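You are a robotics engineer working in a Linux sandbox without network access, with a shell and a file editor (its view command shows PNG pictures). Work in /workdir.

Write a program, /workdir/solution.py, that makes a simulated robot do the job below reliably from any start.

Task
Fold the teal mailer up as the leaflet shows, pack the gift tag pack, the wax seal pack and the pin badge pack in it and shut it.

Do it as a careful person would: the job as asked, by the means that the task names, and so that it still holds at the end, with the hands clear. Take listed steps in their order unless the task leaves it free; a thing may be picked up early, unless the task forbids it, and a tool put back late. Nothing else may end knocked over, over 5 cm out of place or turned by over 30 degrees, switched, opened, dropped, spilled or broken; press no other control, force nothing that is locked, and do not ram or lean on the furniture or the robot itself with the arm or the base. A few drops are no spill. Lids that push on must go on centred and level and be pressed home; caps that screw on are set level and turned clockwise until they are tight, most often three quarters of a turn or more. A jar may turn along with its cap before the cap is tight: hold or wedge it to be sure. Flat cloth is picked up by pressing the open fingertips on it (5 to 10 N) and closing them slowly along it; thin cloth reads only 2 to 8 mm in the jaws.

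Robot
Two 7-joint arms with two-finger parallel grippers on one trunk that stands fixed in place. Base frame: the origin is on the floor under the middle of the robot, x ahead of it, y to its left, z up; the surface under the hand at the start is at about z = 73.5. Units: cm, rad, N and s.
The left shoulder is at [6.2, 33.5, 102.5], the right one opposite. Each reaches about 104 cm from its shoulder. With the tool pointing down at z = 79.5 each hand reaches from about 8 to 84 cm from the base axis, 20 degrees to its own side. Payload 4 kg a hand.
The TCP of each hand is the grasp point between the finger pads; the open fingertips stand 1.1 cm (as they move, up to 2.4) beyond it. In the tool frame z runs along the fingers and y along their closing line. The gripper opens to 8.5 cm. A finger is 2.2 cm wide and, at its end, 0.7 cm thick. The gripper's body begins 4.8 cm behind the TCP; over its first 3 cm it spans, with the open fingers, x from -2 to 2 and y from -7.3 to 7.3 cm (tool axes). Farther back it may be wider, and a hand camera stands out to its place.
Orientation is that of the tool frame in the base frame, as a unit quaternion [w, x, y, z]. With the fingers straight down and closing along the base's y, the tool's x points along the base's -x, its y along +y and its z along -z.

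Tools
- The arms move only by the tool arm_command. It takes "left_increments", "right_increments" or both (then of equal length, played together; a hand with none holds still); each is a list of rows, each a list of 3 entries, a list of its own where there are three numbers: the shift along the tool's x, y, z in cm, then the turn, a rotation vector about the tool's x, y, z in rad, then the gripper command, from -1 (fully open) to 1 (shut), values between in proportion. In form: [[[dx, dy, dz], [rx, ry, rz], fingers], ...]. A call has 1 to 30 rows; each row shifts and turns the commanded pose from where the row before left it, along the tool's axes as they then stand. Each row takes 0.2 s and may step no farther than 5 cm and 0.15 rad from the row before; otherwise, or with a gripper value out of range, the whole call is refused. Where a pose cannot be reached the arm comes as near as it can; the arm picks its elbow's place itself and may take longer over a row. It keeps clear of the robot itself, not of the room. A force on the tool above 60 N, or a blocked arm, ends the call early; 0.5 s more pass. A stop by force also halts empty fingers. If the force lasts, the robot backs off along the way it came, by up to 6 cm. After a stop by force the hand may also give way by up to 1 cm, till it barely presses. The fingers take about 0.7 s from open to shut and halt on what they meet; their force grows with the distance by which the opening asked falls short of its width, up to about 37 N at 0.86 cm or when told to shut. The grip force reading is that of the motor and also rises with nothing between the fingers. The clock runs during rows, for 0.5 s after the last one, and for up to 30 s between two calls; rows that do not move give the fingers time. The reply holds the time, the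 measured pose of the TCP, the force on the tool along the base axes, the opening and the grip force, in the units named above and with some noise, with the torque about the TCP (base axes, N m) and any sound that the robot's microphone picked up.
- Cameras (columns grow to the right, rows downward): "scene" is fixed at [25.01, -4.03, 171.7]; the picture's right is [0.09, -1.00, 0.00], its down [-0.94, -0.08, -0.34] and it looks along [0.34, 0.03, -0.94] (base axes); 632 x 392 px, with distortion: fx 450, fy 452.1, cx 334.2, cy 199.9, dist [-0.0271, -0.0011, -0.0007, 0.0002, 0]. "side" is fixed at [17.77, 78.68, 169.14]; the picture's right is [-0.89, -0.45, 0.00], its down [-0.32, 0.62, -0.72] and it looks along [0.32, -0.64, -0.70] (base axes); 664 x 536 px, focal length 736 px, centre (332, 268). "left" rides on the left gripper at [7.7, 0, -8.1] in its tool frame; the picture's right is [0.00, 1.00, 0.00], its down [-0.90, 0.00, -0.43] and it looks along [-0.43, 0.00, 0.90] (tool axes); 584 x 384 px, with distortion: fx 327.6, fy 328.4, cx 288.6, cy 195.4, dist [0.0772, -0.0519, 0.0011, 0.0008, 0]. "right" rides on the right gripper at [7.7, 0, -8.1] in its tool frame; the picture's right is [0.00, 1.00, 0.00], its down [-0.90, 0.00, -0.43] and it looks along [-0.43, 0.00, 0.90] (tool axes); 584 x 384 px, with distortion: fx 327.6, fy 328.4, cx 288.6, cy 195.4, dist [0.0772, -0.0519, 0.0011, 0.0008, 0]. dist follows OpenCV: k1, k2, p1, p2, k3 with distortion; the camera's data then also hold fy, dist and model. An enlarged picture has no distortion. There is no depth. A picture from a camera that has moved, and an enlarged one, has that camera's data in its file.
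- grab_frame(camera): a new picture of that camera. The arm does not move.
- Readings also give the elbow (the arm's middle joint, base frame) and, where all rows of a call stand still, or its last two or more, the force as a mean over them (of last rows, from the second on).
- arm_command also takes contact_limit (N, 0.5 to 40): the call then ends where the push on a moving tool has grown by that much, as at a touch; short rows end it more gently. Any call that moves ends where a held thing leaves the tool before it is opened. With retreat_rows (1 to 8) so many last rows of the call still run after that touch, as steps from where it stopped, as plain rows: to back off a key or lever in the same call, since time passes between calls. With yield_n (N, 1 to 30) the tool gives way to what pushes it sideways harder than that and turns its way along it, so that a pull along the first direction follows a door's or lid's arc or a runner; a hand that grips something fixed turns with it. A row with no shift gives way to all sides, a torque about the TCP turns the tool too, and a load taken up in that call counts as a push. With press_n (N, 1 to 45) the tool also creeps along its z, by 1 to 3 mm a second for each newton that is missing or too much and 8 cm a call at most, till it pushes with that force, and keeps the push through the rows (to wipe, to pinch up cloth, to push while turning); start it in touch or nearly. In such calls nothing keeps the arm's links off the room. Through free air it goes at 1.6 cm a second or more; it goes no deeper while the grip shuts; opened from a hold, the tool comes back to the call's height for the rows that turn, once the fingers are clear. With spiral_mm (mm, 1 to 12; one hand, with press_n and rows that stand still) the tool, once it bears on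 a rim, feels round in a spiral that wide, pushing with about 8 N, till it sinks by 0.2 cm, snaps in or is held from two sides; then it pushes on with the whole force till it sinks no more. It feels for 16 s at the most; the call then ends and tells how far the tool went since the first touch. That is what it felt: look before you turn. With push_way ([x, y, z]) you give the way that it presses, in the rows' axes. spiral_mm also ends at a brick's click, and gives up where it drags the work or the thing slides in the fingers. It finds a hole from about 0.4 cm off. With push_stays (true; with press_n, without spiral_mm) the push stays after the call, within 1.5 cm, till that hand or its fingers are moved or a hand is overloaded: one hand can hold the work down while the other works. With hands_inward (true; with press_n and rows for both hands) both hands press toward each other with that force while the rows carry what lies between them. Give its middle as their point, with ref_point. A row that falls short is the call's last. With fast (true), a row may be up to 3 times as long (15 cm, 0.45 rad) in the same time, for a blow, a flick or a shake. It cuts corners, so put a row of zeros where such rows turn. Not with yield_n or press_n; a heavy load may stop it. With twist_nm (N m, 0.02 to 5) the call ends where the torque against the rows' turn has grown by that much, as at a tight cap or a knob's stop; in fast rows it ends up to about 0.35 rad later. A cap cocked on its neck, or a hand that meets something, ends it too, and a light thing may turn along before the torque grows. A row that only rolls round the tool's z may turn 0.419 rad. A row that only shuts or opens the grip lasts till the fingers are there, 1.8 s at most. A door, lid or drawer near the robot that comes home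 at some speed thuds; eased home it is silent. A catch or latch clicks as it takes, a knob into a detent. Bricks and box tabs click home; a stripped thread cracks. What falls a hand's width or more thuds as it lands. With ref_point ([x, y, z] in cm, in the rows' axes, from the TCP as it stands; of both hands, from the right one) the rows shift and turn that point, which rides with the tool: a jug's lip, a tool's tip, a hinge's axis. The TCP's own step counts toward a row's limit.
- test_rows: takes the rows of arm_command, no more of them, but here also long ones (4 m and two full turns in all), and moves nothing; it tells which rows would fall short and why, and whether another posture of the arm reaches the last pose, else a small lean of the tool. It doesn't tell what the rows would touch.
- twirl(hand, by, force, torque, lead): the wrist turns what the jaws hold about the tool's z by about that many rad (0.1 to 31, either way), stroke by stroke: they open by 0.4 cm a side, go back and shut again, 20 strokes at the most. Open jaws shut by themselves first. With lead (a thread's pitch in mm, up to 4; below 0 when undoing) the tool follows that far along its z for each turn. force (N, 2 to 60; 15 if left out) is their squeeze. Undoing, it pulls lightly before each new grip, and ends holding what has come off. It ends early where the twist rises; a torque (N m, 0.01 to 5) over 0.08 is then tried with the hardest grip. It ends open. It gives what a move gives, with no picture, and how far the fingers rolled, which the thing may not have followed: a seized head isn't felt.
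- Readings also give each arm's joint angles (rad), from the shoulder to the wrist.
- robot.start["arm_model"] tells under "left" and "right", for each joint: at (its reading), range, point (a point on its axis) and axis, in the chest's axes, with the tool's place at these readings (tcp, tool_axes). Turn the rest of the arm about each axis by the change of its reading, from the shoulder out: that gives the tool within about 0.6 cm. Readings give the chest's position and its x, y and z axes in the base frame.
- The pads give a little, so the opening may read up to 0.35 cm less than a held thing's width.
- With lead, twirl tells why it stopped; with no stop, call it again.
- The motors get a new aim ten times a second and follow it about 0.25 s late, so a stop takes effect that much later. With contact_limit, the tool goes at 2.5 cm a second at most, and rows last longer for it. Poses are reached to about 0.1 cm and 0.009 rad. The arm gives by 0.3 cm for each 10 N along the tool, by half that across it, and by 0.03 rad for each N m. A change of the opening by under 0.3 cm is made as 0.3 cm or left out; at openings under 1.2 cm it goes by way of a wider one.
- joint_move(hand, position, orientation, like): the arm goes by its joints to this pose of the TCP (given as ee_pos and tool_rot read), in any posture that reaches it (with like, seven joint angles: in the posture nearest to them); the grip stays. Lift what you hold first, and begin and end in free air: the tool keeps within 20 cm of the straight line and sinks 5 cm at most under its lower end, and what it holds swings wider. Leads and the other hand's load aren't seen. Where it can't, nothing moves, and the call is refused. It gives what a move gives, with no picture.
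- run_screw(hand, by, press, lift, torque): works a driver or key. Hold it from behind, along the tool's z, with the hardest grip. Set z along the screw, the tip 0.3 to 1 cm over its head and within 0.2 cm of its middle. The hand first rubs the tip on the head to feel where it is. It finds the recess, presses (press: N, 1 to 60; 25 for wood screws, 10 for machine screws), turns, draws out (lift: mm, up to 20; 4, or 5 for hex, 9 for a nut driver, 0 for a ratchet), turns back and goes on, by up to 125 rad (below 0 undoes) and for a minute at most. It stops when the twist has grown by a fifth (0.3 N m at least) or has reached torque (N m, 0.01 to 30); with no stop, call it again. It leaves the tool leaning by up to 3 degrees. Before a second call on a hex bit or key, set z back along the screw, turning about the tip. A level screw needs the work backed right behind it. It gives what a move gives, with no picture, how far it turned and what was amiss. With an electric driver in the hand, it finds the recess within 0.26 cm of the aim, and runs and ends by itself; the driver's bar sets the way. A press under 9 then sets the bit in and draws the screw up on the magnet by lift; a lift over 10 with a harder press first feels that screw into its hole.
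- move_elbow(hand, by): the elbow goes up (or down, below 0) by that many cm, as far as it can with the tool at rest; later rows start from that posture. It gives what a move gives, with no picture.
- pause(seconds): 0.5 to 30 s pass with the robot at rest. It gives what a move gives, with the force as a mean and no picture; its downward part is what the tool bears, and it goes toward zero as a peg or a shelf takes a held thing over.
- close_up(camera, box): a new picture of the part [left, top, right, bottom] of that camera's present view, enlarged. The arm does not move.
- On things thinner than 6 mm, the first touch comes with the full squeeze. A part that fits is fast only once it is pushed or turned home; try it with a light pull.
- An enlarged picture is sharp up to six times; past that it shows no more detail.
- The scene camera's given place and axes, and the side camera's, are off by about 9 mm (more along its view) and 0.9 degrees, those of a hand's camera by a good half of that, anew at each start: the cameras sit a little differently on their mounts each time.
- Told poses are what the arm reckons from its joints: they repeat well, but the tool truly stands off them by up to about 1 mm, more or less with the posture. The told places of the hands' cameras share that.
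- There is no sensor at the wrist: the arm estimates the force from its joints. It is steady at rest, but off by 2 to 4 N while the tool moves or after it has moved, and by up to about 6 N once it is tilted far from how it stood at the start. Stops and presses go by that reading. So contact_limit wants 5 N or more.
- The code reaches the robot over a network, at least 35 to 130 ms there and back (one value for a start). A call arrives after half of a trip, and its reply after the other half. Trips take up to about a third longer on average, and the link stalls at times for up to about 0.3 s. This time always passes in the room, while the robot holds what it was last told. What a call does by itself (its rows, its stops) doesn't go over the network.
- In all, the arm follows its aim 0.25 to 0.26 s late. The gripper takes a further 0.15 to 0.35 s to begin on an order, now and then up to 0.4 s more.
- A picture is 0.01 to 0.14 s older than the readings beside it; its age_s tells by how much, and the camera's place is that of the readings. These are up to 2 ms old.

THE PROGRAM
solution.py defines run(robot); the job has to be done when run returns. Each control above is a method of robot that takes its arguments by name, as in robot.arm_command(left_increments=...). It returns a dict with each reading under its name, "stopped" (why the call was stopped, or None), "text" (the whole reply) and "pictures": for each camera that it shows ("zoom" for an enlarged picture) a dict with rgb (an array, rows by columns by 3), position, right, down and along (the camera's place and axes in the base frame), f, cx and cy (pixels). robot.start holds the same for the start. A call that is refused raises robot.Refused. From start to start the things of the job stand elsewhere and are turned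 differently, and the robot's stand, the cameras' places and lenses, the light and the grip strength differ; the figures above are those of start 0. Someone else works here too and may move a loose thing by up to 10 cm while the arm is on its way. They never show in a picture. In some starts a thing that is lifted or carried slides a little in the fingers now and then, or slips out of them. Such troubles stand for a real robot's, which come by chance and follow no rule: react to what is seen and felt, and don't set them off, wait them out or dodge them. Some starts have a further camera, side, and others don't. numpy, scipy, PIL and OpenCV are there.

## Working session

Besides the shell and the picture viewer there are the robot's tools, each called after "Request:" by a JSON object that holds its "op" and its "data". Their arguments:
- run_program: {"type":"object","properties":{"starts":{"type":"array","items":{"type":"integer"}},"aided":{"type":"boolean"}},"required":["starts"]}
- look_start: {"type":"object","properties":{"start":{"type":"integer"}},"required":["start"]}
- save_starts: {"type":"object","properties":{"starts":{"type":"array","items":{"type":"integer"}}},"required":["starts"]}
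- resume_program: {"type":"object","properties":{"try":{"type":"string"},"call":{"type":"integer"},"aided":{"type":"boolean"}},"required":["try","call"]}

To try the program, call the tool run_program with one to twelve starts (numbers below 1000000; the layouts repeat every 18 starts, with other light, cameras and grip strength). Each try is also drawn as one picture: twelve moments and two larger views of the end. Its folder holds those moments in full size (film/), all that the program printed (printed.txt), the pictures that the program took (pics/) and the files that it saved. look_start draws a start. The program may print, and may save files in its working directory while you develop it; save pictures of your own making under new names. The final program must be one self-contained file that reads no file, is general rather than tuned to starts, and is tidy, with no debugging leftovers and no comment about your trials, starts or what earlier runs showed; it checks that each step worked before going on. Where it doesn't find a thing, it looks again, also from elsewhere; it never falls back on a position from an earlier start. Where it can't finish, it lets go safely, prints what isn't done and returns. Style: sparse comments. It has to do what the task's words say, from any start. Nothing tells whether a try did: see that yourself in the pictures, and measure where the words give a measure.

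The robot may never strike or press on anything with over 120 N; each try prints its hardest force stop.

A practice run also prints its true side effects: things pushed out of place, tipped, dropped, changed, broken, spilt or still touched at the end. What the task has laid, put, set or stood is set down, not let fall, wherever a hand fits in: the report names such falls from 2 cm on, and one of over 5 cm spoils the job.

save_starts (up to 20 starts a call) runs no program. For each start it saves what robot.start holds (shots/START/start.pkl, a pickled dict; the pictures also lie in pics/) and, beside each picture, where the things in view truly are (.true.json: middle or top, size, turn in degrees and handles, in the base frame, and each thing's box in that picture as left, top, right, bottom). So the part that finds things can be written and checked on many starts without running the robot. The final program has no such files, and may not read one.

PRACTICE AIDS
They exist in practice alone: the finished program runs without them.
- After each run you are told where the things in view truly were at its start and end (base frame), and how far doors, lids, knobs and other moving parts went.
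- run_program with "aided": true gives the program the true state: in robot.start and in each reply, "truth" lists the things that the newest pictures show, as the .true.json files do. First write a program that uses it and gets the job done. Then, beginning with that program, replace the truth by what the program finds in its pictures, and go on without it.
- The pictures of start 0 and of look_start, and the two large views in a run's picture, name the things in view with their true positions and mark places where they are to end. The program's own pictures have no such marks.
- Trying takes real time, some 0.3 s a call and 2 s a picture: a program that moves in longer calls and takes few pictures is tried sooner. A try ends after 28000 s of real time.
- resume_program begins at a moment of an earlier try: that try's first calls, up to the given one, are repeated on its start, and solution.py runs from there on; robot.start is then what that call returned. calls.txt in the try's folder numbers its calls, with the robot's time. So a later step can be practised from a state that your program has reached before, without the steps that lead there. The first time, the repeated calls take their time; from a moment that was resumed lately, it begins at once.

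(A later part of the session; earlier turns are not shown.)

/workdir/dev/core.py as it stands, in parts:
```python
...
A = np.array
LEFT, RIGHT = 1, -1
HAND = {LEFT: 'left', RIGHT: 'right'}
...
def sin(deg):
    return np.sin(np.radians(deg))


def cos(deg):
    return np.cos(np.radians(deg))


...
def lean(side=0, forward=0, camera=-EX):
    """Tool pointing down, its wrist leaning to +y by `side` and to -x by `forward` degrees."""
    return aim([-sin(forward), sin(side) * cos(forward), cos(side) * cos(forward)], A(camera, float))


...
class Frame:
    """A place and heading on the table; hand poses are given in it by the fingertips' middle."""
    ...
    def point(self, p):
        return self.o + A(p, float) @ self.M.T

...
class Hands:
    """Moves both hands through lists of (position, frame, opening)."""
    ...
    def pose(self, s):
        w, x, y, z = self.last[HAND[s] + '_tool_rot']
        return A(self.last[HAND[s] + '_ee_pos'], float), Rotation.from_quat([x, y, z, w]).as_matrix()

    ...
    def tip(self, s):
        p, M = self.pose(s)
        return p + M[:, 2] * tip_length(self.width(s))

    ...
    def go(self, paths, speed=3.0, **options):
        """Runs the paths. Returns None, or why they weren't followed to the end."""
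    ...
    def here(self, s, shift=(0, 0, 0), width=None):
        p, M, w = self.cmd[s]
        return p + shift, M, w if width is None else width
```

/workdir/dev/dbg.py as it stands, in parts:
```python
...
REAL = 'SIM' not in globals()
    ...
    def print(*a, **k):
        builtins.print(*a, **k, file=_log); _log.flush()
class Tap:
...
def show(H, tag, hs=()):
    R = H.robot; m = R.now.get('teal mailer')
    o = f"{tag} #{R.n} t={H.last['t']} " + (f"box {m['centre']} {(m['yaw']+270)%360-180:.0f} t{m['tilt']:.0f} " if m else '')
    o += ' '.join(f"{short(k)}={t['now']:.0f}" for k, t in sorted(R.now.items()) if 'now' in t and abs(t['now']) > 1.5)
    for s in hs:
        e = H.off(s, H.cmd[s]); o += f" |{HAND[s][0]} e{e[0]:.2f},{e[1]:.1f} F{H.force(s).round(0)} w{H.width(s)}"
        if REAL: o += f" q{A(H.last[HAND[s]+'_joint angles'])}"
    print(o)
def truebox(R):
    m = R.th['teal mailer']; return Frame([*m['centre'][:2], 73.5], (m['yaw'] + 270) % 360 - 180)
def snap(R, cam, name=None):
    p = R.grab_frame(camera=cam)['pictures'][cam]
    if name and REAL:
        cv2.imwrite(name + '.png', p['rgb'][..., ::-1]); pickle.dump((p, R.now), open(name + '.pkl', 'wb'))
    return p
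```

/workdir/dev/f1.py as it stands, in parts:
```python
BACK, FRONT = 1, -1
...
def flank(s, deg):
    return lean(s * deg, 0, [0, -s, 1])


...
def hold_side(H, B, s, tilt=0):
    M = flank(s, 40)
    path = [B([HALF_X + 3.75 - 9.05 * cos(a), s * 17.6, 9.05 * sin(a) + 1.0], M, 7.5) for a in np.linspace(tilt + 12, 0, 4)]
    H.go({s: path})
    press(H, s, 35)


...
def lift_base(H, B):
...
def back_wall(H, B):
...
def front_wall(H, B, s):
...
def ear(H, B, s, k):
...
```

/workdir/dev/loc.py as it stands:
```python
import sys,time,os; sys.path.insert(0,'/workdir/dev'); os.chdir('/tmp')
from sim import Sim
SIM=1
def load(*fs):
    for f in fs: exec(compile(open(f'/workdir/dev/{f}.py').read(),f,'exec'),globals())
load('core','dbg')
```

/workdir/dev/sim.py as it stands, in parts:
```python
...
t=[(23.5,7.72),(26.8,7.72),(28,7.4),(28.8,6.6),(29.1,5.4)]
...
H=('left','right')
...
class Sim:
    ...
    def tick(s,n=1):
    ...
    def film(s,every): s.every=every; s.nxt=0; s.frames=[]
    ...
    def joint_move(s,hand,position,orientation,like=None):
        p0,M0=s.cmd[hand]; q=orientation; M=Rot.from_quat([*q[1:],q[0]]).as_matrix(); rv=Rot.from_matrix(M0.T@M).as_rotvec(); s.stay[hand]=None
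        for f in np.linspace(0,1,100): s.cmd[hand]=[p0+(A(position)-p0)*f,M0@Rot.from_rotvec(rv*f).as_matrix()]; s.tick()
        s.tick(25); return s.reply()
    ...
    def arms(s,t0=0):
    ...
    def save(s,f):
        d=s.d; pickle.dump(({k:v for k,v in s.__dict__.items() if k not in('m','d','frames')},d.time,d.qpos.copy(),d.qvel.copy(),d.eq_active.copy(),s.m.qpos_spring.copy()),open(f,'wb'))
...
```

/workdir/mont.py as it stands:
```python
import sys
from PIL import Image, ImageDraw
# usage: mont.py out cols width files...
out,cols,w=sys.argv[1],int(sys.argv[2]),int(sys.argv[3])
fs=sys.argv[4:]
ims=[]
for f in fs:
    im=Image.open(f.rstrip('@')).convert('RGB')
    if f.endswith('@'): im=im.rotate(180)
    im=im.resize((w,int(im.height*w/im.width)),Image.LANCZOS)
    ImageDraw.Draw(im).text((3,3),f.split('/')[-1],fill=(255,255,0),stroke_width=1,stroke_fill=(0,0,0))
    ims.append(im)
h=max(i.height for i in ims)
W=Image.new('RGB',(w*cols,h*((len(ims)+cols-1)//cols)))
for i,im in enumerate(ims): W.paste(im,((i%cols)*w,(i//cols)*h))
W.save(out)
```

View /workdir/v/m0.png

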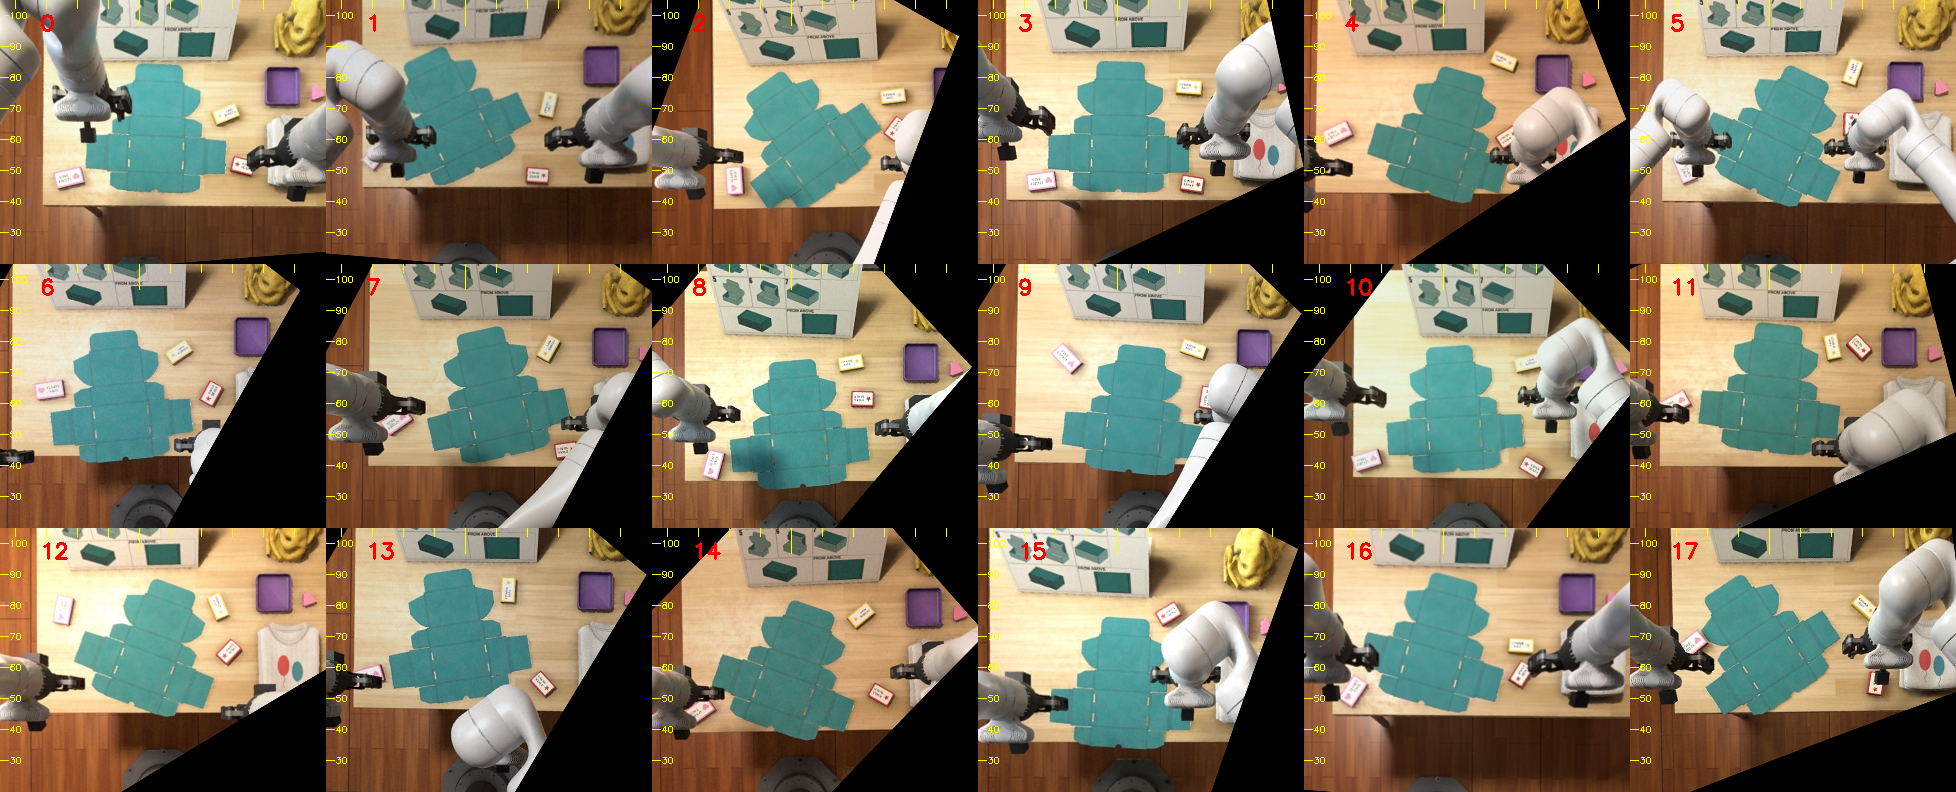

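```bash
cd /workdir; python3 - <<'E'
s=open('dev/core.py').read()
if 'def travel' not in s:
    s+='''
    def travel(self, s, pose, like):
        x, y, z, w = Rotation.from_matrix(pose[1]).as_quat()
        self.last = self.robot.joint_move(hand=HAND[s], position=pose[0].tolist(), orientation=[w, x, y, z], like=like)
        self.cmd[s] = self.pose(s) + (self.cmd[s][2],)
'''
    open('dev/core.py','w').write(s)
E
cat > dev/e.py <<'E'
POSTURE = {LEFT: [0, 0.5, -0.6, 1.4, 0.3, 1.3, 2.5], RIGHT: [-0.4, 0.6, -1.0, 1.45, 0.45, 1.4, 2.5]}
def hinge_frame(R, name=None):
    if name:
        for c in ('left', 'right'): snap(R, c, f'{name}_{c}')
    snap(R,'scene',name and name+'_scene'); t=R.th; p=A(t['back wall']['pivot']); yaw=truebox(R).yaw
    return Frame([p[0]-5.9*cos(yaw),p[1]-5.9*sin(yaw),73.5],yaw)
def fix(R,n,a):
    if not REAL: s=R.r; s.m.qpos_spring[s.m.joint(n).qposadr[0]]=np.radians(a); s.peak[s.J.index(n)]=np.radians(a/.58+14.5); s.tick(20)
def drag(H, B, C):
    W = Frame([0, 0, 0]); M = lean()
    def at(f, s, z): return W(Frame(B.o + f * (C.o - B.o), B.yaw + f * (C.yaw - B.yaw)).point([2, s * 13, z]), M)
    H.go({s: [at(0, s, 5), at(0, s, 0.3)] for s in HAND}, 4)
    H.go({s: [H.here(s)] * 3 + [at(f, s, 0.3) for f in (.25, .5, .75, 1)] for s in HAND}, 1.5, press_n=10); show(H, 'dragged', HAND)
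    H.go({s: [H.here(s, [0, 0, 2]), H.here(s, [0, s * 4, 14])] for s in HAND}, 4)
def run(robot):
    R = Tap(robot); H = Hands(R); B = truebox(R); W = Frame([0, 0, 0])
    if REAL:
        for s in HAND: H.travel(s, W([48, s * 26, 102], lean(), 8.5), POSTURE[s])
    show(H, 'ready', HAND); snap(R, 'scene', 'ready_scene')
    C = Frame([48.5, -5, 73.5]) if B.o[0] > 47 else Frame([43, -1.5, 73.5])
    drag(H, B, C); B = hinge_frame(R, 'dragged'); B = truebox(R); show(H, 'flat')
    lift_base(H, B); B=hinge_frame(R, 'lifted'); show(H, 'lifted'); hold_side(H,B,RIGHT,27); show(H,'held',HAND)
    back_wall(H, B); fix(R,'back wall',83); B=hinge_frame(R, 'back'); show(H, 'back')
    ear(H,B,LEFT,BACK); B=hinge_frame(R, 'lb'); show(H, 'lb')
    front_wall(H,B,LEFT); fix(R,'front wall',83); B=hinge_frame(R, 'front'); show(H, 'front')
    H.go({LEFT:[B([-11,8,13],lean(15,10,[-1,-1,0]))]},4.5)
    ear(H,B,LEFT,FRONT); B=hinge_frame(R, 'lf'); show(H, 'lf')
    H.go({LEFT:[B([0,17.6,6],flank(LEFT,40),7.5)]},4); hold_side(H,B,LEFT)
    H.go({RIGHT:[H.here(RIGHT,[0,0,3]),B([8,-20,9],flank(RIGHT,60),3)]},4)
    ear(H,B,RIGHT,BACK); B=hinge_frame(R, 'rb'); show(H, 'rb')
    H.go({RIGHT:[B([-6,-20,10],flank(RIGHT,45),3)]},4.5)
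    ear(H,B,RIGHT,FRONT); B=hinge_frame(R, 'rf'); show(H, 'rf')
E
cat > dev/t3.py <<'E'
exec(open('/workdir/dev/loc.py').read()); load('f1','e')
s=Sim((55,-8,25),edge=41); s.film(.1); run(s); print(s.arms(),s.maxF); s.save('/tmp/b.pkl')
E
time python3 dev/t3.py | cut -c1-200 | tail -32; cat dev/core.py dev/dbg.py dev/f1.py dev/e.py > solution.py
```

```text
ready #0 t=0.1 box [55.0, -8.0, 73.6] 25 t0  |l e0.00,0.0 F[0. 0. 0.] w8.5 |r e0.00,0.0 F[0. 0. 0.] w8.5
dragged #3 t=5.6 box [49.6, -5.7, 73.7] 6 t0  |l e0.00,0.0 F[-0. -4.  9.] w0 |r e0.00,0.0 F[4. 0. 9.] w0
flat #7 t=7.2 box [49.5, -5.7, 73.7] 6 t0 
up #11 t=17.9 box [54.7, -5.0, 79.6] 6 t83 bw=83 fw=36 low=-5 |l e0.05,0.4 F[ 2. -1. 25.] w0 |r e0.28,0.1 F[-2.  1.  0.] w0
down #12 t=21.1 box [50.3, -5.3, 76.8] 5 t32 bw=32 fw=14 low=3 |l e0.07,0.1 F[-1. -0. 25.] w0 |r e0.29,0.1 F[-0.  0. -0.] w0
air #13 t=24.8 box [50.1, -5.4, 76.6] 5 t29 bw=32 fw=14 lid=-4 |l e0.00,0.0 F[-0.  0.  0.] w8.5 |r e0.00,0.0 F[-0.  0. -0.] w7.5
lifted #16 t=24.8 box [50.1, -5.4, 76.6] 5 t29 bw=32 fw=14 lid=-4
held #18 t=27.6 box [49.3, -5.5, 73.7] 5 t0 bw=32 fw=14 lid=-4 |l e0.03,0.1 F[-0.  0.  0.] w8.5 |r e0.00,0.0 F[-0.  7. 37.] w7.53
under #19 t=29.2 box [49.3, -5.5, 73.7] 5 t0 bw=32 fw=14 lid=-4 |l e0.08,0.1 F[-0.  0.  0.] w8.5
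over #20 t=31.8 box [48.8, -5.7, 73.7] 7 t0 bw=129 fw=14 llw=-2 riw=2 rwt=-2 |l e0.19,0.3 F[5. 4. 1.] w8.51 |r e0.21,0.9 F[-3. -2. 35.] w7.54
hard #21 t=33.9 box [48.2, -5.7, 73.6] 9 t0 bw=142 fw=14 lbe=-6 lid=2 rbe=-17 riw=2 rwt=-2 |l e0.00,0.0 F[ 1.  2. 44.] w8.54 |r e0.21,0.3 F[ 1. -2. 38.] w7.54
rest #22 t=36.1 box [48.1, -5.7, 73.7] 9 t0 bw=71 fw=14 lbe=-9 llw=4 lid=-2 riw=2 rwt=-2 |l e0.00,0.0 F[-0.  0.  0.] w8.5 |r e0.18,0.2 F[ 0. -1. 35.] w7.54
back #25 t=36.1 box [48.1, -5.7, 73.7] 9 t0 bw=82 fw=14 lbe=-9 llw=4
pinched #27 t=41.9 box [48.1, -5.7, 73.7] 9 t0 bw=83 fw=14 lbe=166 llw=28 lid=-6 riw=3 rwt=-3 |l e0.57,0.8 F[-1. 16.  8.] w1.86 |r e0.22,0.3 F[ 0. -3. 35.] w7.54
ear #28 t=44.3 box [48.1, -5.7, 73.7] 9 t0 bw=81 fw=14 lbe=88 llw=12 |l e0.04,0.1 F[-0.  0. -0.] w5.0 |r e0.19,0.3 F[ 0. -2. 35.] w7.54
lb #31 t=44.3 box [48.1, -5.7, 73.7] 9 t0 bw=81 fw=14 lbe=88 llw=12
over #33 t=52.0 box [48.4, -5.6, 73.7] 8 t0 bw=82 fw=133 lbe=88 lfe=-3 llw=12 rfe=-2 |l e0.19,0.3 F[-8. -1. -0.] w0 |r e0.13,0.6 F[ 3.  1. 32.] w7.54
hard #34 t=54.2 box [48.5, -5.6, 73.6] 8 t0 bw=82 fw=166 lbe=88 lfe=-90 llw=12 rfe=-88 |l e0.00,0.0 F[ 8.  1. 41.] w0 |r e0.14,0.2 F[ 2.  1. 33.] w7.54
rest #35 t=56.6 box [48.4, -5.6, 73.7] 8 t0 bw=82 fw=89 lbe=88 lfe=-44 llw=12 rfe=-43 |l e0.00,0.0 F[-0.  0.  0.] w0 |r e0.14,0.2 F[ 1.  0. 35.] w7.54
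front #38 t=56.6 box [48.4, -5.6, 73.7] 8 t0 bw=82 fw=84 lbe=88 lfe=-44 llw=12 rfe=-43
pinched #41 t=64.3 box [48.4, -5.7, 73.7] 8 t0 bw=82 fw=88 lbe=88 lfe=170 llw=12 rfe=-43 |l e0.07,0.4 F[3. 1. 1.] w0.93 |r e0.15,0.3 F[-0. -0. 35.] w7.54
ear #42 t=66.7 box [48.4, -5.6, 73.7] 8 t0 bw=82 fw=83 lbe=88 lfe=91 llw=12 rfe=-43 |l e0.03,0.0 F[-0.  0. -0.] w5.0 |r e0.15,0.2 F[-0. -0. 35.] w7.54
lf #45 t=66.7 box [48.4, -5.6, 73.7] 8 t0 bw=82 fw=83 lbe=88 lfe=91 llw=12 rfe=-43
pinched #51 t=77.4 box [48.4, -5.5, 73.7] 8 t0 bw=84 fw=83 lbe=88 lfe=91 llw=12 rbe=169 rfe=-43 |l e0.15,0.2 F[ 0. -0. 35.] w7.54 |r e0.18,0.2 F[ 0. -5.  1.] w1.84
ear #52 t=79.8 box [48.4, -5.5, 73.7] 8 t0 bw=81 fw=83 lbe=88 lfe=91 liw=2 llw=12 lwt=-2 rbe=90 rfe=-43 |l e0.16,0.2 F[ 0. -0. 35.] w7.54 |r e0.04,0.1 F[-0. -0. -0.] w5.0
rb #55 t=79.8 box [48.4, -5.5, 73.7] 8 t0 bw=81 fw=83 lbe=88 lfe=91 liw=2 llw=12 lwt=-2 rbe=90 rfe=-43
pinched #58 t=86.1 box [48.3, -5.5, 73.7] 8 t0 bw=82 fw=88 lbe=88 lfe=91 llw=12 rbe=90 rfe=170 |l e0.16,0.3 F[-0.  0. 35.] w7.54 |r e0.11,0.4 F[ 3.  0. -0.] w0.93
ear #59 t=88.5 box [48.3, -5.5, 73.7] 8 t0 bw=82 fw=82 lbe=88 lfe=91 llw=12 rbe=90 rfe=91 |l e0.16,0.2 F[-0.  0. 35.] w7.54 |r e0.04,0.1 F[ 0. -0.  0.] w5.0
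rf #62 t=88.5 box [48.3, -5.5, 73.7] 8 t0 bw=82 fw=82 lbe=88 lfe=91 llw=12 rbe=90 rfe=91
l: short 0.0@31.0 q6min -0.40 q7max 2.76 q4max 2.30; r: short 0.0@20.0 q6min -0.07 q7max 2.62 q4max 2.45; arm gap 19.9@54.2 51.50518934472665
real	0m18.409s
user	0m18.491s
sys	0m0.056s
```

```bash
cd /workdir; python3 - <<'E'
s=open('dev/e.py').read()
s=s.replace("""    H.go({s: [H.here(s)] * 3 + [at(f, s, 0.3) for f in (.25, .5, .75, 1)] for s in HAND}, 1.5, press_n=10); show(H, 'dragged', HAND)
""","""    H.go({s: [H.here(s)] * 3 for s in HAND}, press_n=10); show(H, 'on', HAND)
    H.go({s: [at(f, s, H.tip(s)[2] - B.o[2]) for f in (.25, .5, .75, 1)] for s in HAND}, 1.5, press_n=10); show(H, 'dragged', HAND)
""").replace("H.go({s: [at(0, s, 5), at(0, s, 0.3)] for s in HAND}, 4)","H.go({s: [at(0, s, 5), at(0, s, 0.3), at(0, s, 0.3)] for s in HAND}, 4)")
open('dev/e.py','w').write(s)
E
python3 dev/t3.py | cut -c1-200 | head -4; cat dev/core.py dev/dbg.py dev/f1.py dev/e.py > solution.py
```

```text
ready #0 t=0.1 box [55.0, -8.0, 73.6] 25 t0  |l e0.00,0.0 F[0. 0. 0.] w8.5 |r e0.00,0.0 F[0. 0. 0.] w8.5
on #3 t=3.8 box [55.0, -8.0, 73.7] 25 t0  |l e0.00,0.0 F[ 0.  0. 10.] w0 |r e0.00,0.0 F[ 0.  0. 10.] w0
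dragged #4 t=6.4 box [50.0, -5.6, 73.7] 8 t0  |l e0.00,0.0 F[-0. -4. 10.] w0 |r e0.00,0.0 F[4. 1. 8.] w0
flat #8 t=7.9 box [50.0, -5.6, 73.7] 8 t0 
```

Request:
{"op": "run_program", "data": {"starts": [9,8], "aided": true}}

```text
start 9: the program ran to its end; ended at 116 s after 65 calls; force stops 0; side effects: order box left inner is still touched; picture: runs/017_start9/film.png
truly, at the start (base frame, cm): teal mailer middle [49.4, -8.1, 73.6], turned -95.0 degrees; gift tag pack middle [73.8, 13.2, 74.3], turned 45.0 degrees; teal mailer inside top [49.8, -8.1, 73.8], turned -95.0 degrees; wax seal pack middle [62.0, -32.3, 74.3], turned 172.0 degrees; pin badge pack middle [77.8, -27.4, 74.3], turned 72.0 degrees; folded white t-shirt middle [57.1, -50.9, 78.7], turned -90.0 degrees; teal mailer right inner wall middle [47.6, -27.4, 73.6], turned to 0.0 degrees (shut 90.0, open 0.0); teal mailer right wall top middle [47.9, -24.0, 73.6], turned to 0.0 degrees (shut 90.0, open 0.0); folded white t-shirt middle [57.7, -51.5, 76.6], turned -89.0 degrees; folded white t-shirt middle [58.0, -51.1, 74.5], turned -91.0 degrees; teal mailer right outer wall middle [48.2, -20.5, 73.6], turned to -0.0 degrees (shut 90.0, open 0.0); teal mailer right back ear middle [57.2, -20.5, 73.6], turned to 0.0 degrees (shut 90.0, open 0.0); teal mailer left wall top middle [50.9, 7.8, 73.6], turned to 0.0 degrees (shut 90.0, open 0.0); teal mailer left front ear middle [41.6, 4.3, 73.6], turned to -0.0 degrees (shut 90.0, open 0.0); teal mailer left inner wall middle [51.2, 11.2, 73.6], turned to 0.0 degrees (shut 90.0, open 0.0); teal mailer left outer wall middle [50.5, 4.4, 73.6], turned to -0.0 degrees (shut 90.0, open 0.0)
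truly, at the end (base frame, cm): teal mailer middle [52.2, -6.4, 73.7], turned -97.0 degrees; gift tag pack middle [73.8, 13.2, 74.3], turned 45.0 degrees; teal mailer inside top [52.6, -6.4, 73.8], turned -97.0 degrees; wax seal pack middle [62.0, -32.3, 74.3], turned 172.0 degrees; pin badge pack middle [77.8, -27.4, 74.3], turned 72.0 degrees; teal mailer left inner wall middle [54.5, 12.9, 73.6], turned to 0.5 degrees (shut 90.0, open 0.0); teal mailer left wall top middle [54.1, 9.5, 73.6], turned to -0.4 degrees (shut 90.0, open 0.0); teal mailer left outer wall middle [53.7, 6.0, 73.7], turned to 0.0 degrees (shut 90.0, open 0.0); teal mailer left back ear middle [57.9, 2.8, 77.3], turned to 71.1 degrees (shut 90.0, open 0.0); teal mailer right front ear middle [47.1, -14.8, 77.2], turned to 90.6 degrees (shut 90.0, open 0.0); teal mailer left front ear middle [49.3, 3.0, 77.2], turned to 90.8 degrees (shut 90.0, open 0.0); teal mailer right wall top middle [50.3, -22.3, 73.7], turned to -0.5 degrees (shut 90.0, open 0.0); teal mailer right inner wall middle [49.9, -25.7, 73.7], turned to 0.5 degrees (shut 90.0, open 0.0); teal mailer right outer wall middle [50.7, -18.8, 73.7], turned to 0.4 degrees (shut 90.0, open 0.0); teal mailer right back ear middle [55.5, -15.9, 77.4], turned to 88.2 degrees (shut 90.0, open 0.0); teal mailer left lid wing middle [63.3, 2.9, 85.1], turned to -1.2 degrees (shut 90.0, open 0.0)
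truly, parts that move: teal mailer right inner wall turns from 90 (shut) to 0 (open) degrees: 0 at the start, 0 to 0.5 on the way, 0.5 at the end; teal mailer right wall top turns from 90 (shut) to 0 (open) degrees: 0 at the start, -0.5 to 0.1 on the way, -0.5 at the end; teal mailer right outer wall turns from 90 (shut) to 0 (open) degrees: -0 at the start, -0 to 0.8 on the way, 0.4 at the end; teal mailer right back ear turns from 90 (shut) to 0 (open) degrees: 0 at the start, -10.2 to 170.9 on the way, 88.2 at the end; teal mailer left wall top turns from 90 (shut) to 0 (open) degrees: 0 at the start, -0.4 to 0.5 on the way, -0.4 at the end; teal mailer left front ear turns from 90 (shut) to 0 (open) degrees: -0 at the start, -19 to 172 on the way, 90.8 at the end; teal mailer left inner wall turns from 90 (shut) to 0 (open) degrees: 0 at the start, 0 to 0.6 on the way, 0.5 at the end; teal mailer left outer wall turns from 90 (shut) to 0 (open) degrees: -0 at the start, -11.3 to 1.3 on the way, 0 at the end

start 8: the program ran to its end; ended at 97 s after 65 calls; force stops 0; side effects: order box left inner is still touched; picture: runs/017_start8/film.png
truly, at the start (base frame, cm): teal mailer middle [45.2, -2.8, 73.6], turned -85.0 degrees; gift tag pack middle [40.5, 25.2, 74.3], turned -15.0 degrees; teal mailer inside top [45.6, -2.7, 73.8], turned -85.0 degrees; wax seal pack middle [61.8, -23.1, 74.3], turned 89.0 degrees; pin badge pack middle [73.5, -19.3, 74.3], turned 100.0 degrees; teal mailer left inner wall middle [43.5, 16.6, 73.6], turned to 0.0 degrees (shut 90.0, open 0.0); teal mailer left back ear middle [53.1, 9.6, 73.6], turned to 0.0 degrees (shut 90.0, open 0.0); teal mailer left wall top middle [43.8, 13.2, 73.6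], turned to 0.0 degrees (shut 90.0, open 0.0); teal mailer left outer wall middle [44.1, 9.7, 73.6], turned to -0.0 degrees (shut 90.0, open 0.0); teal mailer left lid wing middle [62.3, 9.3, 73.6], turned to 0.0 degrees (shut 90.0, open 0.0); teal mailer left front ear middle [35.3, 8.0, 73.6], turned to -0.0 degrees (shut 90.0, open 0.0); teal mailer back wall middle [54.3, -2.0, 73.6], turned to -0.0 degrees (shut 90.0, open 0.0); teal mailer lid middle [63.1, -1.2, 73.6], turned to -0.0 degrees (shut 90.0, open 0.0); teal mailer right inner wall middle [47.0, -22.1, 73.6], turned to 0.0 degrees (shut 90.0, open 0.0); folded white t-shirt middle [52.1, -45.9, 78.7], turned -90.0 degrees; teal mailer right wall top middle [46.7, -18.7, 73.6], turned to 0.0 degrees (shut 90.0, open 0.0)
truly, at the end (base frame, cm): teal mailer middle [45.2, -1.7, 73.7], turned -88.0 degrees; gift tag pack middle [40.5, 25.2, 74.3], turned -15.0 degrees; teal mailer inside top [45.6, -1.7, 73.8], turned -88.0 degrees; wax seal pack middle [61.8, -23.1, 74.3], turned 89.0 degrees; pin badge pack middle [73.5, -19.3, 74.3], turned 100.0 degrees; teal mailer left inner wall middle [44.7, 17.7, 73.6], turned to 0.5 degrees (shut 90.0, open 0.0); teal mailer left wall top middle [44.8, 14.2, 73.6], turned to -0.4 degrees (shut 90.0, open 0.0); teal mailer left outer wall middle [44.9, 10.7, 73.7], turned to -0.0 degrees (shut 90.0, open 0.0); teal mailer right front ear middle [41.5, -10.8, 77.2], turned to 89.8 degrees (shut 90.0, open 0.0); teal mailer left front ear middle [41.0, 7.1, 77.2], turned to 90.5 degrees (shut 90.0, open 0.0); teal mailer right wall top middle [45.7, -17.7, 73.7], turned to -0.1 degrees (shut 90.0, open 0.0); teal mailer left back ear middle [52.3, 8.1, 77.3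], turned to 75.6 degrees (shut 90.0, open 0.0); teal mailer right inner wall middle [45.8, -21.2, 73.7], turned to 0.2 degrees (shut 90.0, open 0.0); teal mailer right outer wall middle [45.6, -14.2, 73.7], turned to 0.1 degrees (shut 90.0, open 0.0); teal mailer right back ear middle [52.9, -11.3, 77.3], turned to 74.2 degrees (shut 90.0, open 0.0); teal mailer front wall middle [38.7, -1.9, 76.7], turned to 77.3 degrees (shut 90.0, open 0.0)
truly, parts that move: teal mailer left inner wall turns from 90 (shut) to 0 (open) degrees: 0 at the start, -0.1 to 0.5 on the way, 0.5 at the end; teal mailer left back ear turns from 90 (shut) to 0 (open) degrees: 0 at the start, 0 to 146.1 on the way, 75.6 at the end; teal mailer left wall top turns from 90 (shut) to 0 (open) degrees: 0 at the start, -0.4 to 0.5 on the way, -0.4 at the end; teal mailer left outer wall turns from 90 (shut) to 0 (open) degrees: -0 at the start, -0 to 3.3 on the way, -0 at the end; teal mailer left lid wing turns from 90 (shut) to 0 (open) degrees: 0 at the start, -0.4 to 0.5 on the way, 0.5 at the end; teal mailer left front ear turns from 90 (shut) to 0 (open) degrees: -0 at the start, -20.3 to 172 on the way, 90.5 at the end; teal mailer back wall turns from 90 (shut) to 0 (open) degrees: -0 at the start, -0 to 88.6 on the way, 28.7 at the end; teal mailer lid turns from 90 (shut) to 0 (open) degrees: -0 at the start, -0.5 to 0.5 on the way, -0.5 at the end
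```

```bash
cd /workdir; for s in 9 8; do sed 's/ q\[[^]]*\]//g' runs/017_start$s/log.txt | cut -c1-190; echo; done; ls runs/017_start9 | head -80 | tr '\n' ' '
```

```text
ready #2 t=18.1 box [49.4, -8.1, 73.6] -5 t0  |l e0.06,0.1 F[-1.  1. -0.] w8.51 |r e0.00,0.0 F[-0.  0. -1.] w8.51
on #5 t=22.1 box [49.4, -8.1, 73.6] -5 t0  |l e0.00,0.0 F[-2.  1. 10.] w0.0 |r e0.00,0.0 F[-2. -0. 10.] w0.0
dragged #6 t=23.5 box [48.8, -5.6, 73.7] -2 t0  |l e0.00,0.0 F[ 4. -6. 10.] w0.0 |r e0.00,0.0 F[-0. -3.  7.] w0.0
flat #10 t=25.2 box [48.7, -5.5, 73.7] -2 t0 
up #14 t=36.1 box [55.2, -6.1, 79.6] 1 t90 bw=90 fw=6 low=-11 |l e0.22,0.1 F[-4.  1. 24.] w0.0 |r e0.14,0.3 F[-2.  0. -0.] w0.0
down #15 t=40.1 box [50.5, -6.2, 77.3] 1 t37 bw=37 |l e0.20,0.3 F[-2.  1. 24.] w0.0 |r e0.18,0.5 F[-2. -0. -0.] w0.0
air #16 t=44.6 box [50.4, -6.2, 77.2] 1 t37  |l e0.00,0.0 F[-2. -0. -1.] w8.48 |r e0.00,0.0 F[-0.  1. -2.] w7.56
lifted #19 t=44.6 box [50.4, -6.2, 77.2] 1 t37 
held #21 t=48.1 box [49.1, -6.2, 73.7] 1 t0  |l e0.09,0.0 F[-2. -1.  1.] w8.48 |r e0.00,0.0 F[-2. -0. 32.] w7.85
under #22 t=50.4 box [49.1, -6.2, 73.7] 1 t0 bw=34 |l e0.05,0.4 F[-4. -1.  0.] w8.48
over #23 t=53.0 box [48.9, -6.2, 73.7] 2 t0 bw=130 llw=-7 |l e0.40,0.7 F[6. 0. 3.] w8.57 |r e0.06,0.7 F[-3. -0. 35.] w7.88
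hard #24 t=55.2 box [48.9, -6.2, 73.6] 2 t0 bw=142 lbe=-8 llw=-7 lid=-2 rbe=-10 |l e0.00,0.0 F[ 3.  3. 41.] w8.57 |r e0.07,0.7 F[-3. -0. 35.] w7.88
rest #25 t=58.1 box [51.4, -6.2, 73.7] -5 t0  |l e0.00,0.0 F[-2. -2.  0.] w8.48 |r e0.40,0.5 F[-1.  7. 34.] w7.88
back #28 t=58.1 box [51.4, -6.2, 73.7] -5 t0 
pinched #30 t=63.7 box [51.4, -6.2, 73.7] -5 t0 bw=62 lbe=136 |l e0.06,0.4 F[-1.  1.  0.] w1.8 |r e0.36,0.4 F[-2.  6. 34.] w7.88
ear #31 t=66.1 box [51.4, -6.2, 73.7] -5 t0 lbe=71 |l e0.11,0.3 F[ 1. -1. -1.] w5.0 |r e0.36,0.6 F[-2.  6. 34.] w7.88
lb #34 t=66.1 box [51.4, -6.2, 73.7] -5 t0 lbe=71
over #36 t=74.8 box [52.2, -6.4, 73.7] -7 t0 bw=52 fw=131 lbe=71 |l e0.29,0.5 F[-4.  2. -1.] w0.0 |r e0.40,0.7 F[-0.  6. 35.] w7.92
hard #37 t=77.0 box [52.2, -6.4, 73.6] -7 t0 bw=52 fw=147 lbe=71 lfe=-19 rfe=-19 |l e0.00,0.0 F[-10.  12.  39.] w0.0 |r e0.38,0.8 F[ 0.  6. 33.] w7.92
rest #38 t=79.3 box [52.2, -6.4, 73.7] -7 t0 bw=52 fw=76 lfe=-6 rfe=-6 |l e0.00,0.0 F[ 0.  1. -2.] w0.0 |r e0.40,0.7 F[-1.  6. 34.] w7.96
front #41 t=79.3 box [52.2, -6.4, 73.7] -7 t0 bw=52 fw=76 lfe=-6 rfe=-6
pinched #44 t=87.8 box [52.2, -6.4, 73.8] -7 t1 fw=87 lbe=71 lfe=172 rfe=-6 |l e0.10,0.3 F[ 1. -0.  0.] w0.92 |r e0.39,0.7 F[-1.  6. 34.] w7.96
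ear #45 t=90.3 box [52.2, -6.4, 73.7] -7 t0 lbe=71 lfe=91 rfe=-6 |l e0.07,0.2 F[-1. -1. -2.] w5.04 |r e0.40,0.7 F[-1.  6. 34.] w7.96
lf #48 t=90.3 box [52.2, -6.4, 73.7] -7 t0 lbe=71 lfe=91 rfe=-6
pinched #54 t=103.2 box [52.2, -6.4, 73.7] -7 t0 bw=85 lbe=71 lfe=91 rbe=171 |l e0.03,0.2 F[-6.  4. 35.] w7.88 |r e0.17,0.5 F[-0. -2. -2.] w1.67
ear #55 t=105.7 box [52.2, -6.4, 73.7] -7 t0 lbe=71 lfe=91 rbe=88 rfe=-6 |l e0.03,0.2 F[-6.  4. 35.] w7.88 |r e0.13,0.4 F[-2. -0. -1.] w5.0
rb #58 t=105.7 box [52.2, -6.4, 73.7] -7 t0 lbe=71 lfe=91 rbe=88 rfe=-6
pinched #61 t=112.5 box [52.2, -6.4, 73.9] -7 t1 fw=89 lbe=71 lfe=91 rbe=88 rfe=172 |l e0.06,0.2 F[-5.  4. 34.] w7.88 |r e0.27,0.7 F[ 4.  1. -2.] w0.76
ear #62 t=115.6 box [52.2, -6.4, 73.7] -7 t0 lbe=71 lfe=91 rbe=88 rfe=91 |l e0.05,0.2 F[-5.  4. 34.] w7.88 |r e0.07,0.5 F[-1.  0. -1.] w5.04
rf #65 t=115.6 box [52.2, -6.4, 73.7] -7 t0 lbe=71 lfe=91 rbe=88 rfe=91

ready #2 t=3.7 box [45.2, -2.8, 73.6] 5 t0  |l e0.00,0.0 F[-0.  1. -0.] w8.53 |r e0.00,0.0 F[ 0. -1. -1.] w8.53
on #5 t=7.6 box [45.3, -2.8, 73.6] 5 t0  |l e0.00,0.0 F[-3.  2. 11.] w0.0 |r e0.00,0.0 F[-3. -2. 12.] w0.0
dragged #6 t=8.9 box [43.7, -1.9, 73.7] 2 t0  |l e0.00,0.0 F[ 3. -2.  9.] w0.0 |r e0.00,0.0 F[ 5. -4.  9.] w0.0
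flat #10 t=10.5 box [43.6, -1.8, 73.7] 1 t0 
up #14 t=18.6 box [43.6, -1.8, 73.7] 1 t0  |l e0.00,0.0 F[-4.  4. 25.] w0.0 |r e0.00,0.0 F[-0.  0. -0.] w0.0
down #15 t=23.1 box [45.7, -2.5, 76.3] 6 t26 bw=26 fw=20 |l e0.82,1.0 F[ 6.  1. 25.] w0.0 |r e0.07,0.2 F[-0.  0. -3.] w0.0
air #16 t=27.1 box [44.5, -1.7, 76.3] 2 t26 fw=20 |l e0.00,0.0 F[ 0. -1. -1.] w8.53 |r e0.00,0.0 F[ 2.  0. -0.] w7.48
lifted #19 t=27.1 box [44.5, -1.7, 76.3] 2 t26 fw=20
held #21 t=31.0 box [43.9, -1.7, 73.7] 2 t0  |l e0.05,0.1 F[-0. -2. -2.] w8.53 |r e0.00,0.0 F[-2. -2. 30.] w7.92
under #22 t=32.6 box [43.9, -1.7, 73.7] 2 t0 bw=25 |l e0.09,0.3 F[-1. -0. -2.] w8.53
over #23 t=35.1 box [43.7, -1.8, 73.8] 2 t1 bw=82 lbe=10 |l e0.00,0.0 F[ 3. -0. -3.] w8.53 |r e0.02,0.5 F[-3. -2. 35.] w7.92
hard #24 t=37.2 box [43.7, -1.9, 74.2] 3 t3 bw=89 lbe=22 lfe=2 low=3 riw=6 row=-13 rwt=4 |l e0.00,0.0 F[-3. 10. 43.] w8.53 |r e0.02,0.3 F[-2. -2. 35.] w7.92
rest #25 t=40.1 box [43.8, -1.9, 73.7] 2 t0 bw=40 lbe=5 |l e0.00,0.0 F[-1. -1. -2.] w8.53 |r e0.08,0.7 F[-4. -3. 33.] w7.99
back #28 t=40.1 box [43.8, -1.9, 73.7] 2 t0 bw=40 lbe=5
pinched #30 t=45.6 box [44.4, -2.1, 73.7] 0 t0 bw=28 lbe=146 |l e0.15,0.1 F[-0. -1.  0.] w1.8 |r e0.16,1.1 F[-3. -4. 34.] w8.09
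ear #31 t=48.0 box [44.4, -2.1, 73.7] 0 t0 lbe=76 |l e0.10,0.5 F[ 0. -2. -2.] w5.0 |r e0.15,1.0 F[-3. -4. 34.] w8.09
lb #34 t=48.0 box [44.4, -2.1, 73.7] 0 t0 lbe=76
over #36 t=56.8 box [44.7, -2.1, 73.7] 0 t0 bw=29 fw=132 lbe=76 |l e0.34,0.2 F[-3. -1.  0.] w0.0 |r e0.13,0.6 F[-3. -3. 34.] w8.02
hard #37 t=58.9 box [44.7, -2.1, 73.6] 0 t0 bw=29 fw=148 lbe=76 lfe=-20 rfe=-20 |l e0.00,0.0 F[-6.  9. 39.] w0.0 |r e0.13,0.6 F[-2. -2. 35.] w8.02
rest #38 t=61.9 box [44.7, -2.1, 73.7] 0 t0 bw=29 fw=77 lfe=-7 rfe=-7 |l e0.00,0.0 F[ 1. -0.  0.] w0.0 |r e0.13,0.6 F[-2. -2. 36.] w8.09
front #41 t=61.9 box [44.7, -2.1, 73.7] 0 t0 bw=29 fw=77 lfe=-7 rfe=-7
pinched #44 t=70.3 box [44.7, -2.1, 73.8] 0 t1 fw=86 lbe=76 lfe=172 rfe=-7 |l e0.10,0.4 F[ 1. -1. -0.] w0.92 |r e0.13,0.6 F[-3. -2. 36.] w8.09
ear #45 t=72.8 box [44.7, -2.1, 73.7] 0 t0 lbe=76 lfe=91 rfe=-7 |l e0.11,0.3 F[-0. -1. -1.] w5.0 |r e0.13,0.6 F[-2. -2. 35.] w8.09
lf #48 t=72.8 box [44.7, -2.1, 73.7] 0 t0 lbe=76 lfe=91 rfe=-7
pinched #54 t=84.4 box [45.2, -1.7, 73.7] 2 t0 bw=29 lbe=76 lfe=90 rbe=144 rfe=-7 |l e0.21,0.8 F[-4.  3. 35.] w8.02 |r e0.19,0.4 F[ 1. -2. -1.] w1.84
ear #55 t=86.9 box [45.2, -1.7, 73.7] 2 t0 lbe=76 lfe=90 rbe=74 rfe=-7 |l e0.20,0.7 F[-4.  4. 35.] w8.02 |r e0.08,0.2 F[ 3. -1. -2.] w5.0
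rb #58 t=86.9 box [45.2, -1.7, 73.7] 2 t0 lbe=76 lfe=90 rbe=74 rfe=-7
pinched #61 t=94.4 box [45.2, -1.7, 73.7] 2 t0 fw=87 lbe=76 lfe=90 rbe=74 rfe=172 |l e0.18,0.7 F[-4.  4. 36.] w8.02 |r e0.09,0.3 F[ 2. -1. -2.] w0.92
ear #62 t=96.7 box [45.2, -1.7, 73.7] 2 t0 fw=77 lbe=76 lfe=90 rbe=74 rfe=90 |l e0.18,0.7 F[-4.  4. 35.] w8.02 |r e0.14,0.2 F[ 1. -0. -2.] w5.0
rf #65 t=96.7 box [45.2, -1.7, 73.7] 2 t0 fw=77 lbe=76 lfe=90 rbe=74 rfe=90

back_left.pkl back_left.png back_right.pkl back_right.png back_scene.pkl back_scene.png calls.txt calls_full.txt dragged_left.pkl dragged_left.png dragged_right.pkl dragged_right.png dragged_scene.pkl dragged_scene.png film film.png front_left.pkl front_left.png front_right.pkl front_right.png front_scene.pkl front_scene.png lb_left.pkl lb_left.png lb_right.pkl lb_right.png lb_scene.pkl lb_scene.png lf_left.pkl lf_left.png lf_right.pkl lf_right.png lf_scene.pkl lf_scene.png lifted_left.pkl lifted_left.png lifted_right.pkl lifted_right.png lifted_scene.pkl lifted_scene.png log.txt pics printed.txt rb_left.pkl rb_left.png rb_right.pkl rb_right.png rb_scene.pkl rb_scene.png ready_scene.pkl ready_scene.png rf_left.pkl rf_left.png rf_right.pkl rf_right.png rf_scene.pkl rf_scene.png solution.py 
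```

View /workdir/runs/017_start9/film.png

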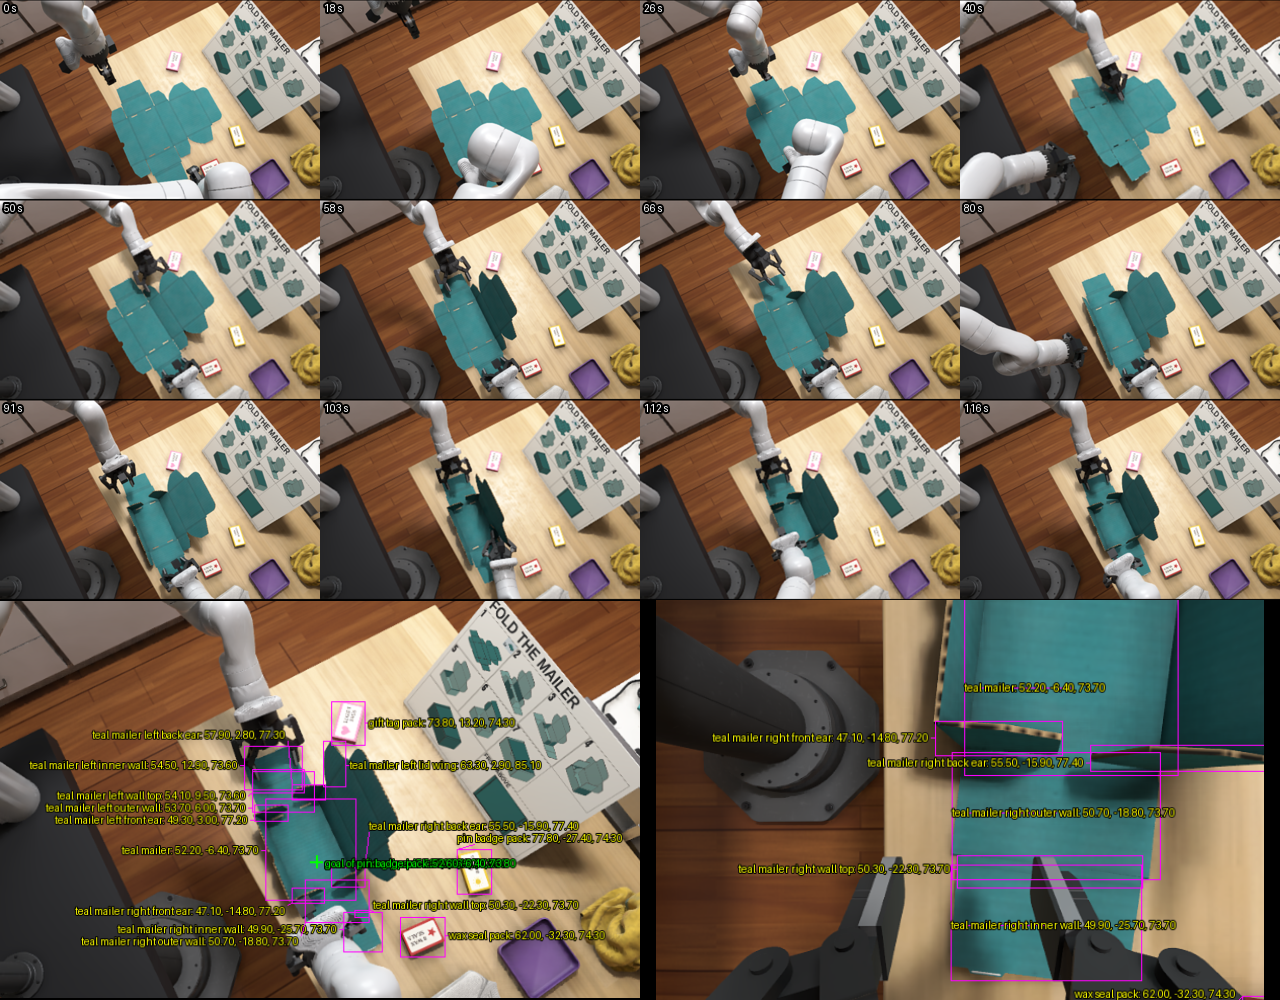

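```bash
cd /workdir; grep -A16 -E '^#(14|23) ' runs/017_start8/calls_full.txt | cut -c1-220 | grep -v -E 'torque|gripper_force|chest'; sed -n '12,25p' runs/017_start8/calls.txt | cut -c1-200; grep -E '^(up|down|over|hard|under)' runs/017_start9/log.txt | cut -c1-300
```

```text
#14 arm_command t: 18.6
left_ee_pos: [54.41, 6.79, 76.01]
left_tool_rot: [0.328, 0.627, -0.622, 0.335]
left_force: [-4.4, 4.2, 25.2]
left_still pressing with: 25
left_width: 0.0
left_joint angles: [-0.452, 1.272, -0.771, 1.688, -0.536, 0.485, 2.182]
left_elbow: [41.68, 51.21, 115.31]
right_ee_pos: [26.73, -1.05, 70.45]
right_tool_rot: [0.216, -0.008, 0.976, 0.002]
right_force: [-0.1, 0.5, -0.1]
right_width: 0.0
right_joint angles: [0.995, 0.934, -0.456, 2.243, 1.737, 0.782, 0.176]
--
#23 arm_command t: 35.1
left_ee_pos: [46.03, 6.57, 79.1]
left_tool_rot: [0.371, 0.609, -0.58, 0.393]
left_force: [2.9, -0.2, -3.1]
left_width: 8.53
left_joint angles: [-0.686, 1.421, -0.969, 2.002, -0.604, 0.257, 2.403]
left_elbow: [37.61, 59.87, 109.29]
right_ee_pos: [46.09, -20.58, 75.3]
right_tool_rot: [-0.251, 0.651, 0.677, 0.232]
right_force: [-2.6, -1.5, 35.4]
right_still pressing with: 35
right_width: 7.92
right_joint angles: [-0.602, 1.023, -0.632, 1.936, -0.309, 0.494, 2.082]
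12 15.5 s arm_command
13 16.6 s arm_command
14 18.6 s arm_command
15 23.1 s arm_command
16 27.1 s arm_command
17 27.1 s grab_frame
18 27.2 s grab_frame
19 27.3 s grab_frame
20 28.9 s arm_command
21 31.0 s arm_command
22 32.6 s arm_command
23 35.1 s arm_command
24 37.2 s arm_command
25 40.1 s arm_command
up #14 t=36.1 box [55.2, -6.1, 79.6] 1 t90 bw=90 fw=6 low=-11 |l e0.22,0.1 F[-4.  1. 24.] w0.0 q[-0.3   1.32 -0.76  1.4  -0.42  0.65  2.  ] |r e0.14,0.3 F[-2.  0. -0.] w0.0 q[ 0.37  0.57 -0.48  1.74  0.87  0.74  1.74]
down #15 t=40.1 box [50.5, -6.2, 77.3] 1 t37 bw=37 |l e0.20,0.3 F[-2.  1. 24.] w0.0 q[-0.3   1.32 -0.76  1.41 -0.42  0.64  2.01] |r e0.18,0.5 F[-2. -0. -0.] w0.0 q[ 0.4   0.14 -0.64  2.32  0.83  0.65  1.42]
under #22 t=50.4 box [49.1, -6.2, 73.7] 1 t0 bw=34 |l e0.05,0.4 F[-4. -1.  0.] w8.48 q[-0.45  1.44 -0.84  1.37 -0.46  0.73  2.13]
over #23 t=53.0 box [48.9, -6.2, 73.7] 2 t0 bw=130 llw=-7 |l e0.40,0.7 F[6. 0. 3.] w8.57 q[-0.58  1.48 -1.01  1.91 -0.49  0.23  2.27] |r e0.06,0.7 F[-3. -0. 35.] w7.88 q[-0.57  1.01 -0.49  1.78 -0.43  0.67  2.22]
hard #24 t=55.2 box [48.9, -6.2, 73.6] 2 t0 bw=142 lbe=-8 llw=-7 lid=-2 rbe=-10 |l e0.00,0.0 F[ 3.  3. 41.] w8.57 q[-0.6   1.55 -1.03  1.92 -0.43  0.18  2.33] |r e0.07,0.7 F[-3. -0. 35.] w7.88 q[-0.57  1.01 -0.49  1.78 -0.43  0.67  2.22]
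over #36 t=74.8 box [52.2, -6.4, 73.7] -7 t0 bw=52 fw=131 lbe=71 |l e0.29,0.5 F[-4.  2. -1.] w0.0 q[1.02 0.83 0.04 1.61 0.64 0.53 1.71] |r e0.40,0.7 F[-0.  6. 35.] w7.92 q[-0.58  1.01 -0.5   1.8  -0.44  0.64  2.22]
hard #37 t=77.0 box [52.2, -6.4, 73.6] -7 t0 bw=52 fw=147 lbe=71 lfe=-19 rfe=-19 |l e0.00,0.0 F[-10.  12.  39.] w0.0 q[1.06 0.85 0.11 1.62 0.68 0.46 1.64] |r e0.38,0.8 F[ 0.  6. 33.] w7.92 q[-0.58  1.01 -0.5   1.8  -0.44  0.64  2.22]
```

```bash
cd /workdir; r=runs/017_start9; python3 mont.py v/a.png 3 520 $r/lifted_left.png $r/lifted_right.png $r/lifted_scene.png $r/back_left.png $r/back_right.png $r/back_scene.png $r/lf_left.png $r/lf_right.png $r/rf_left.png
```

```text
(no output)
```

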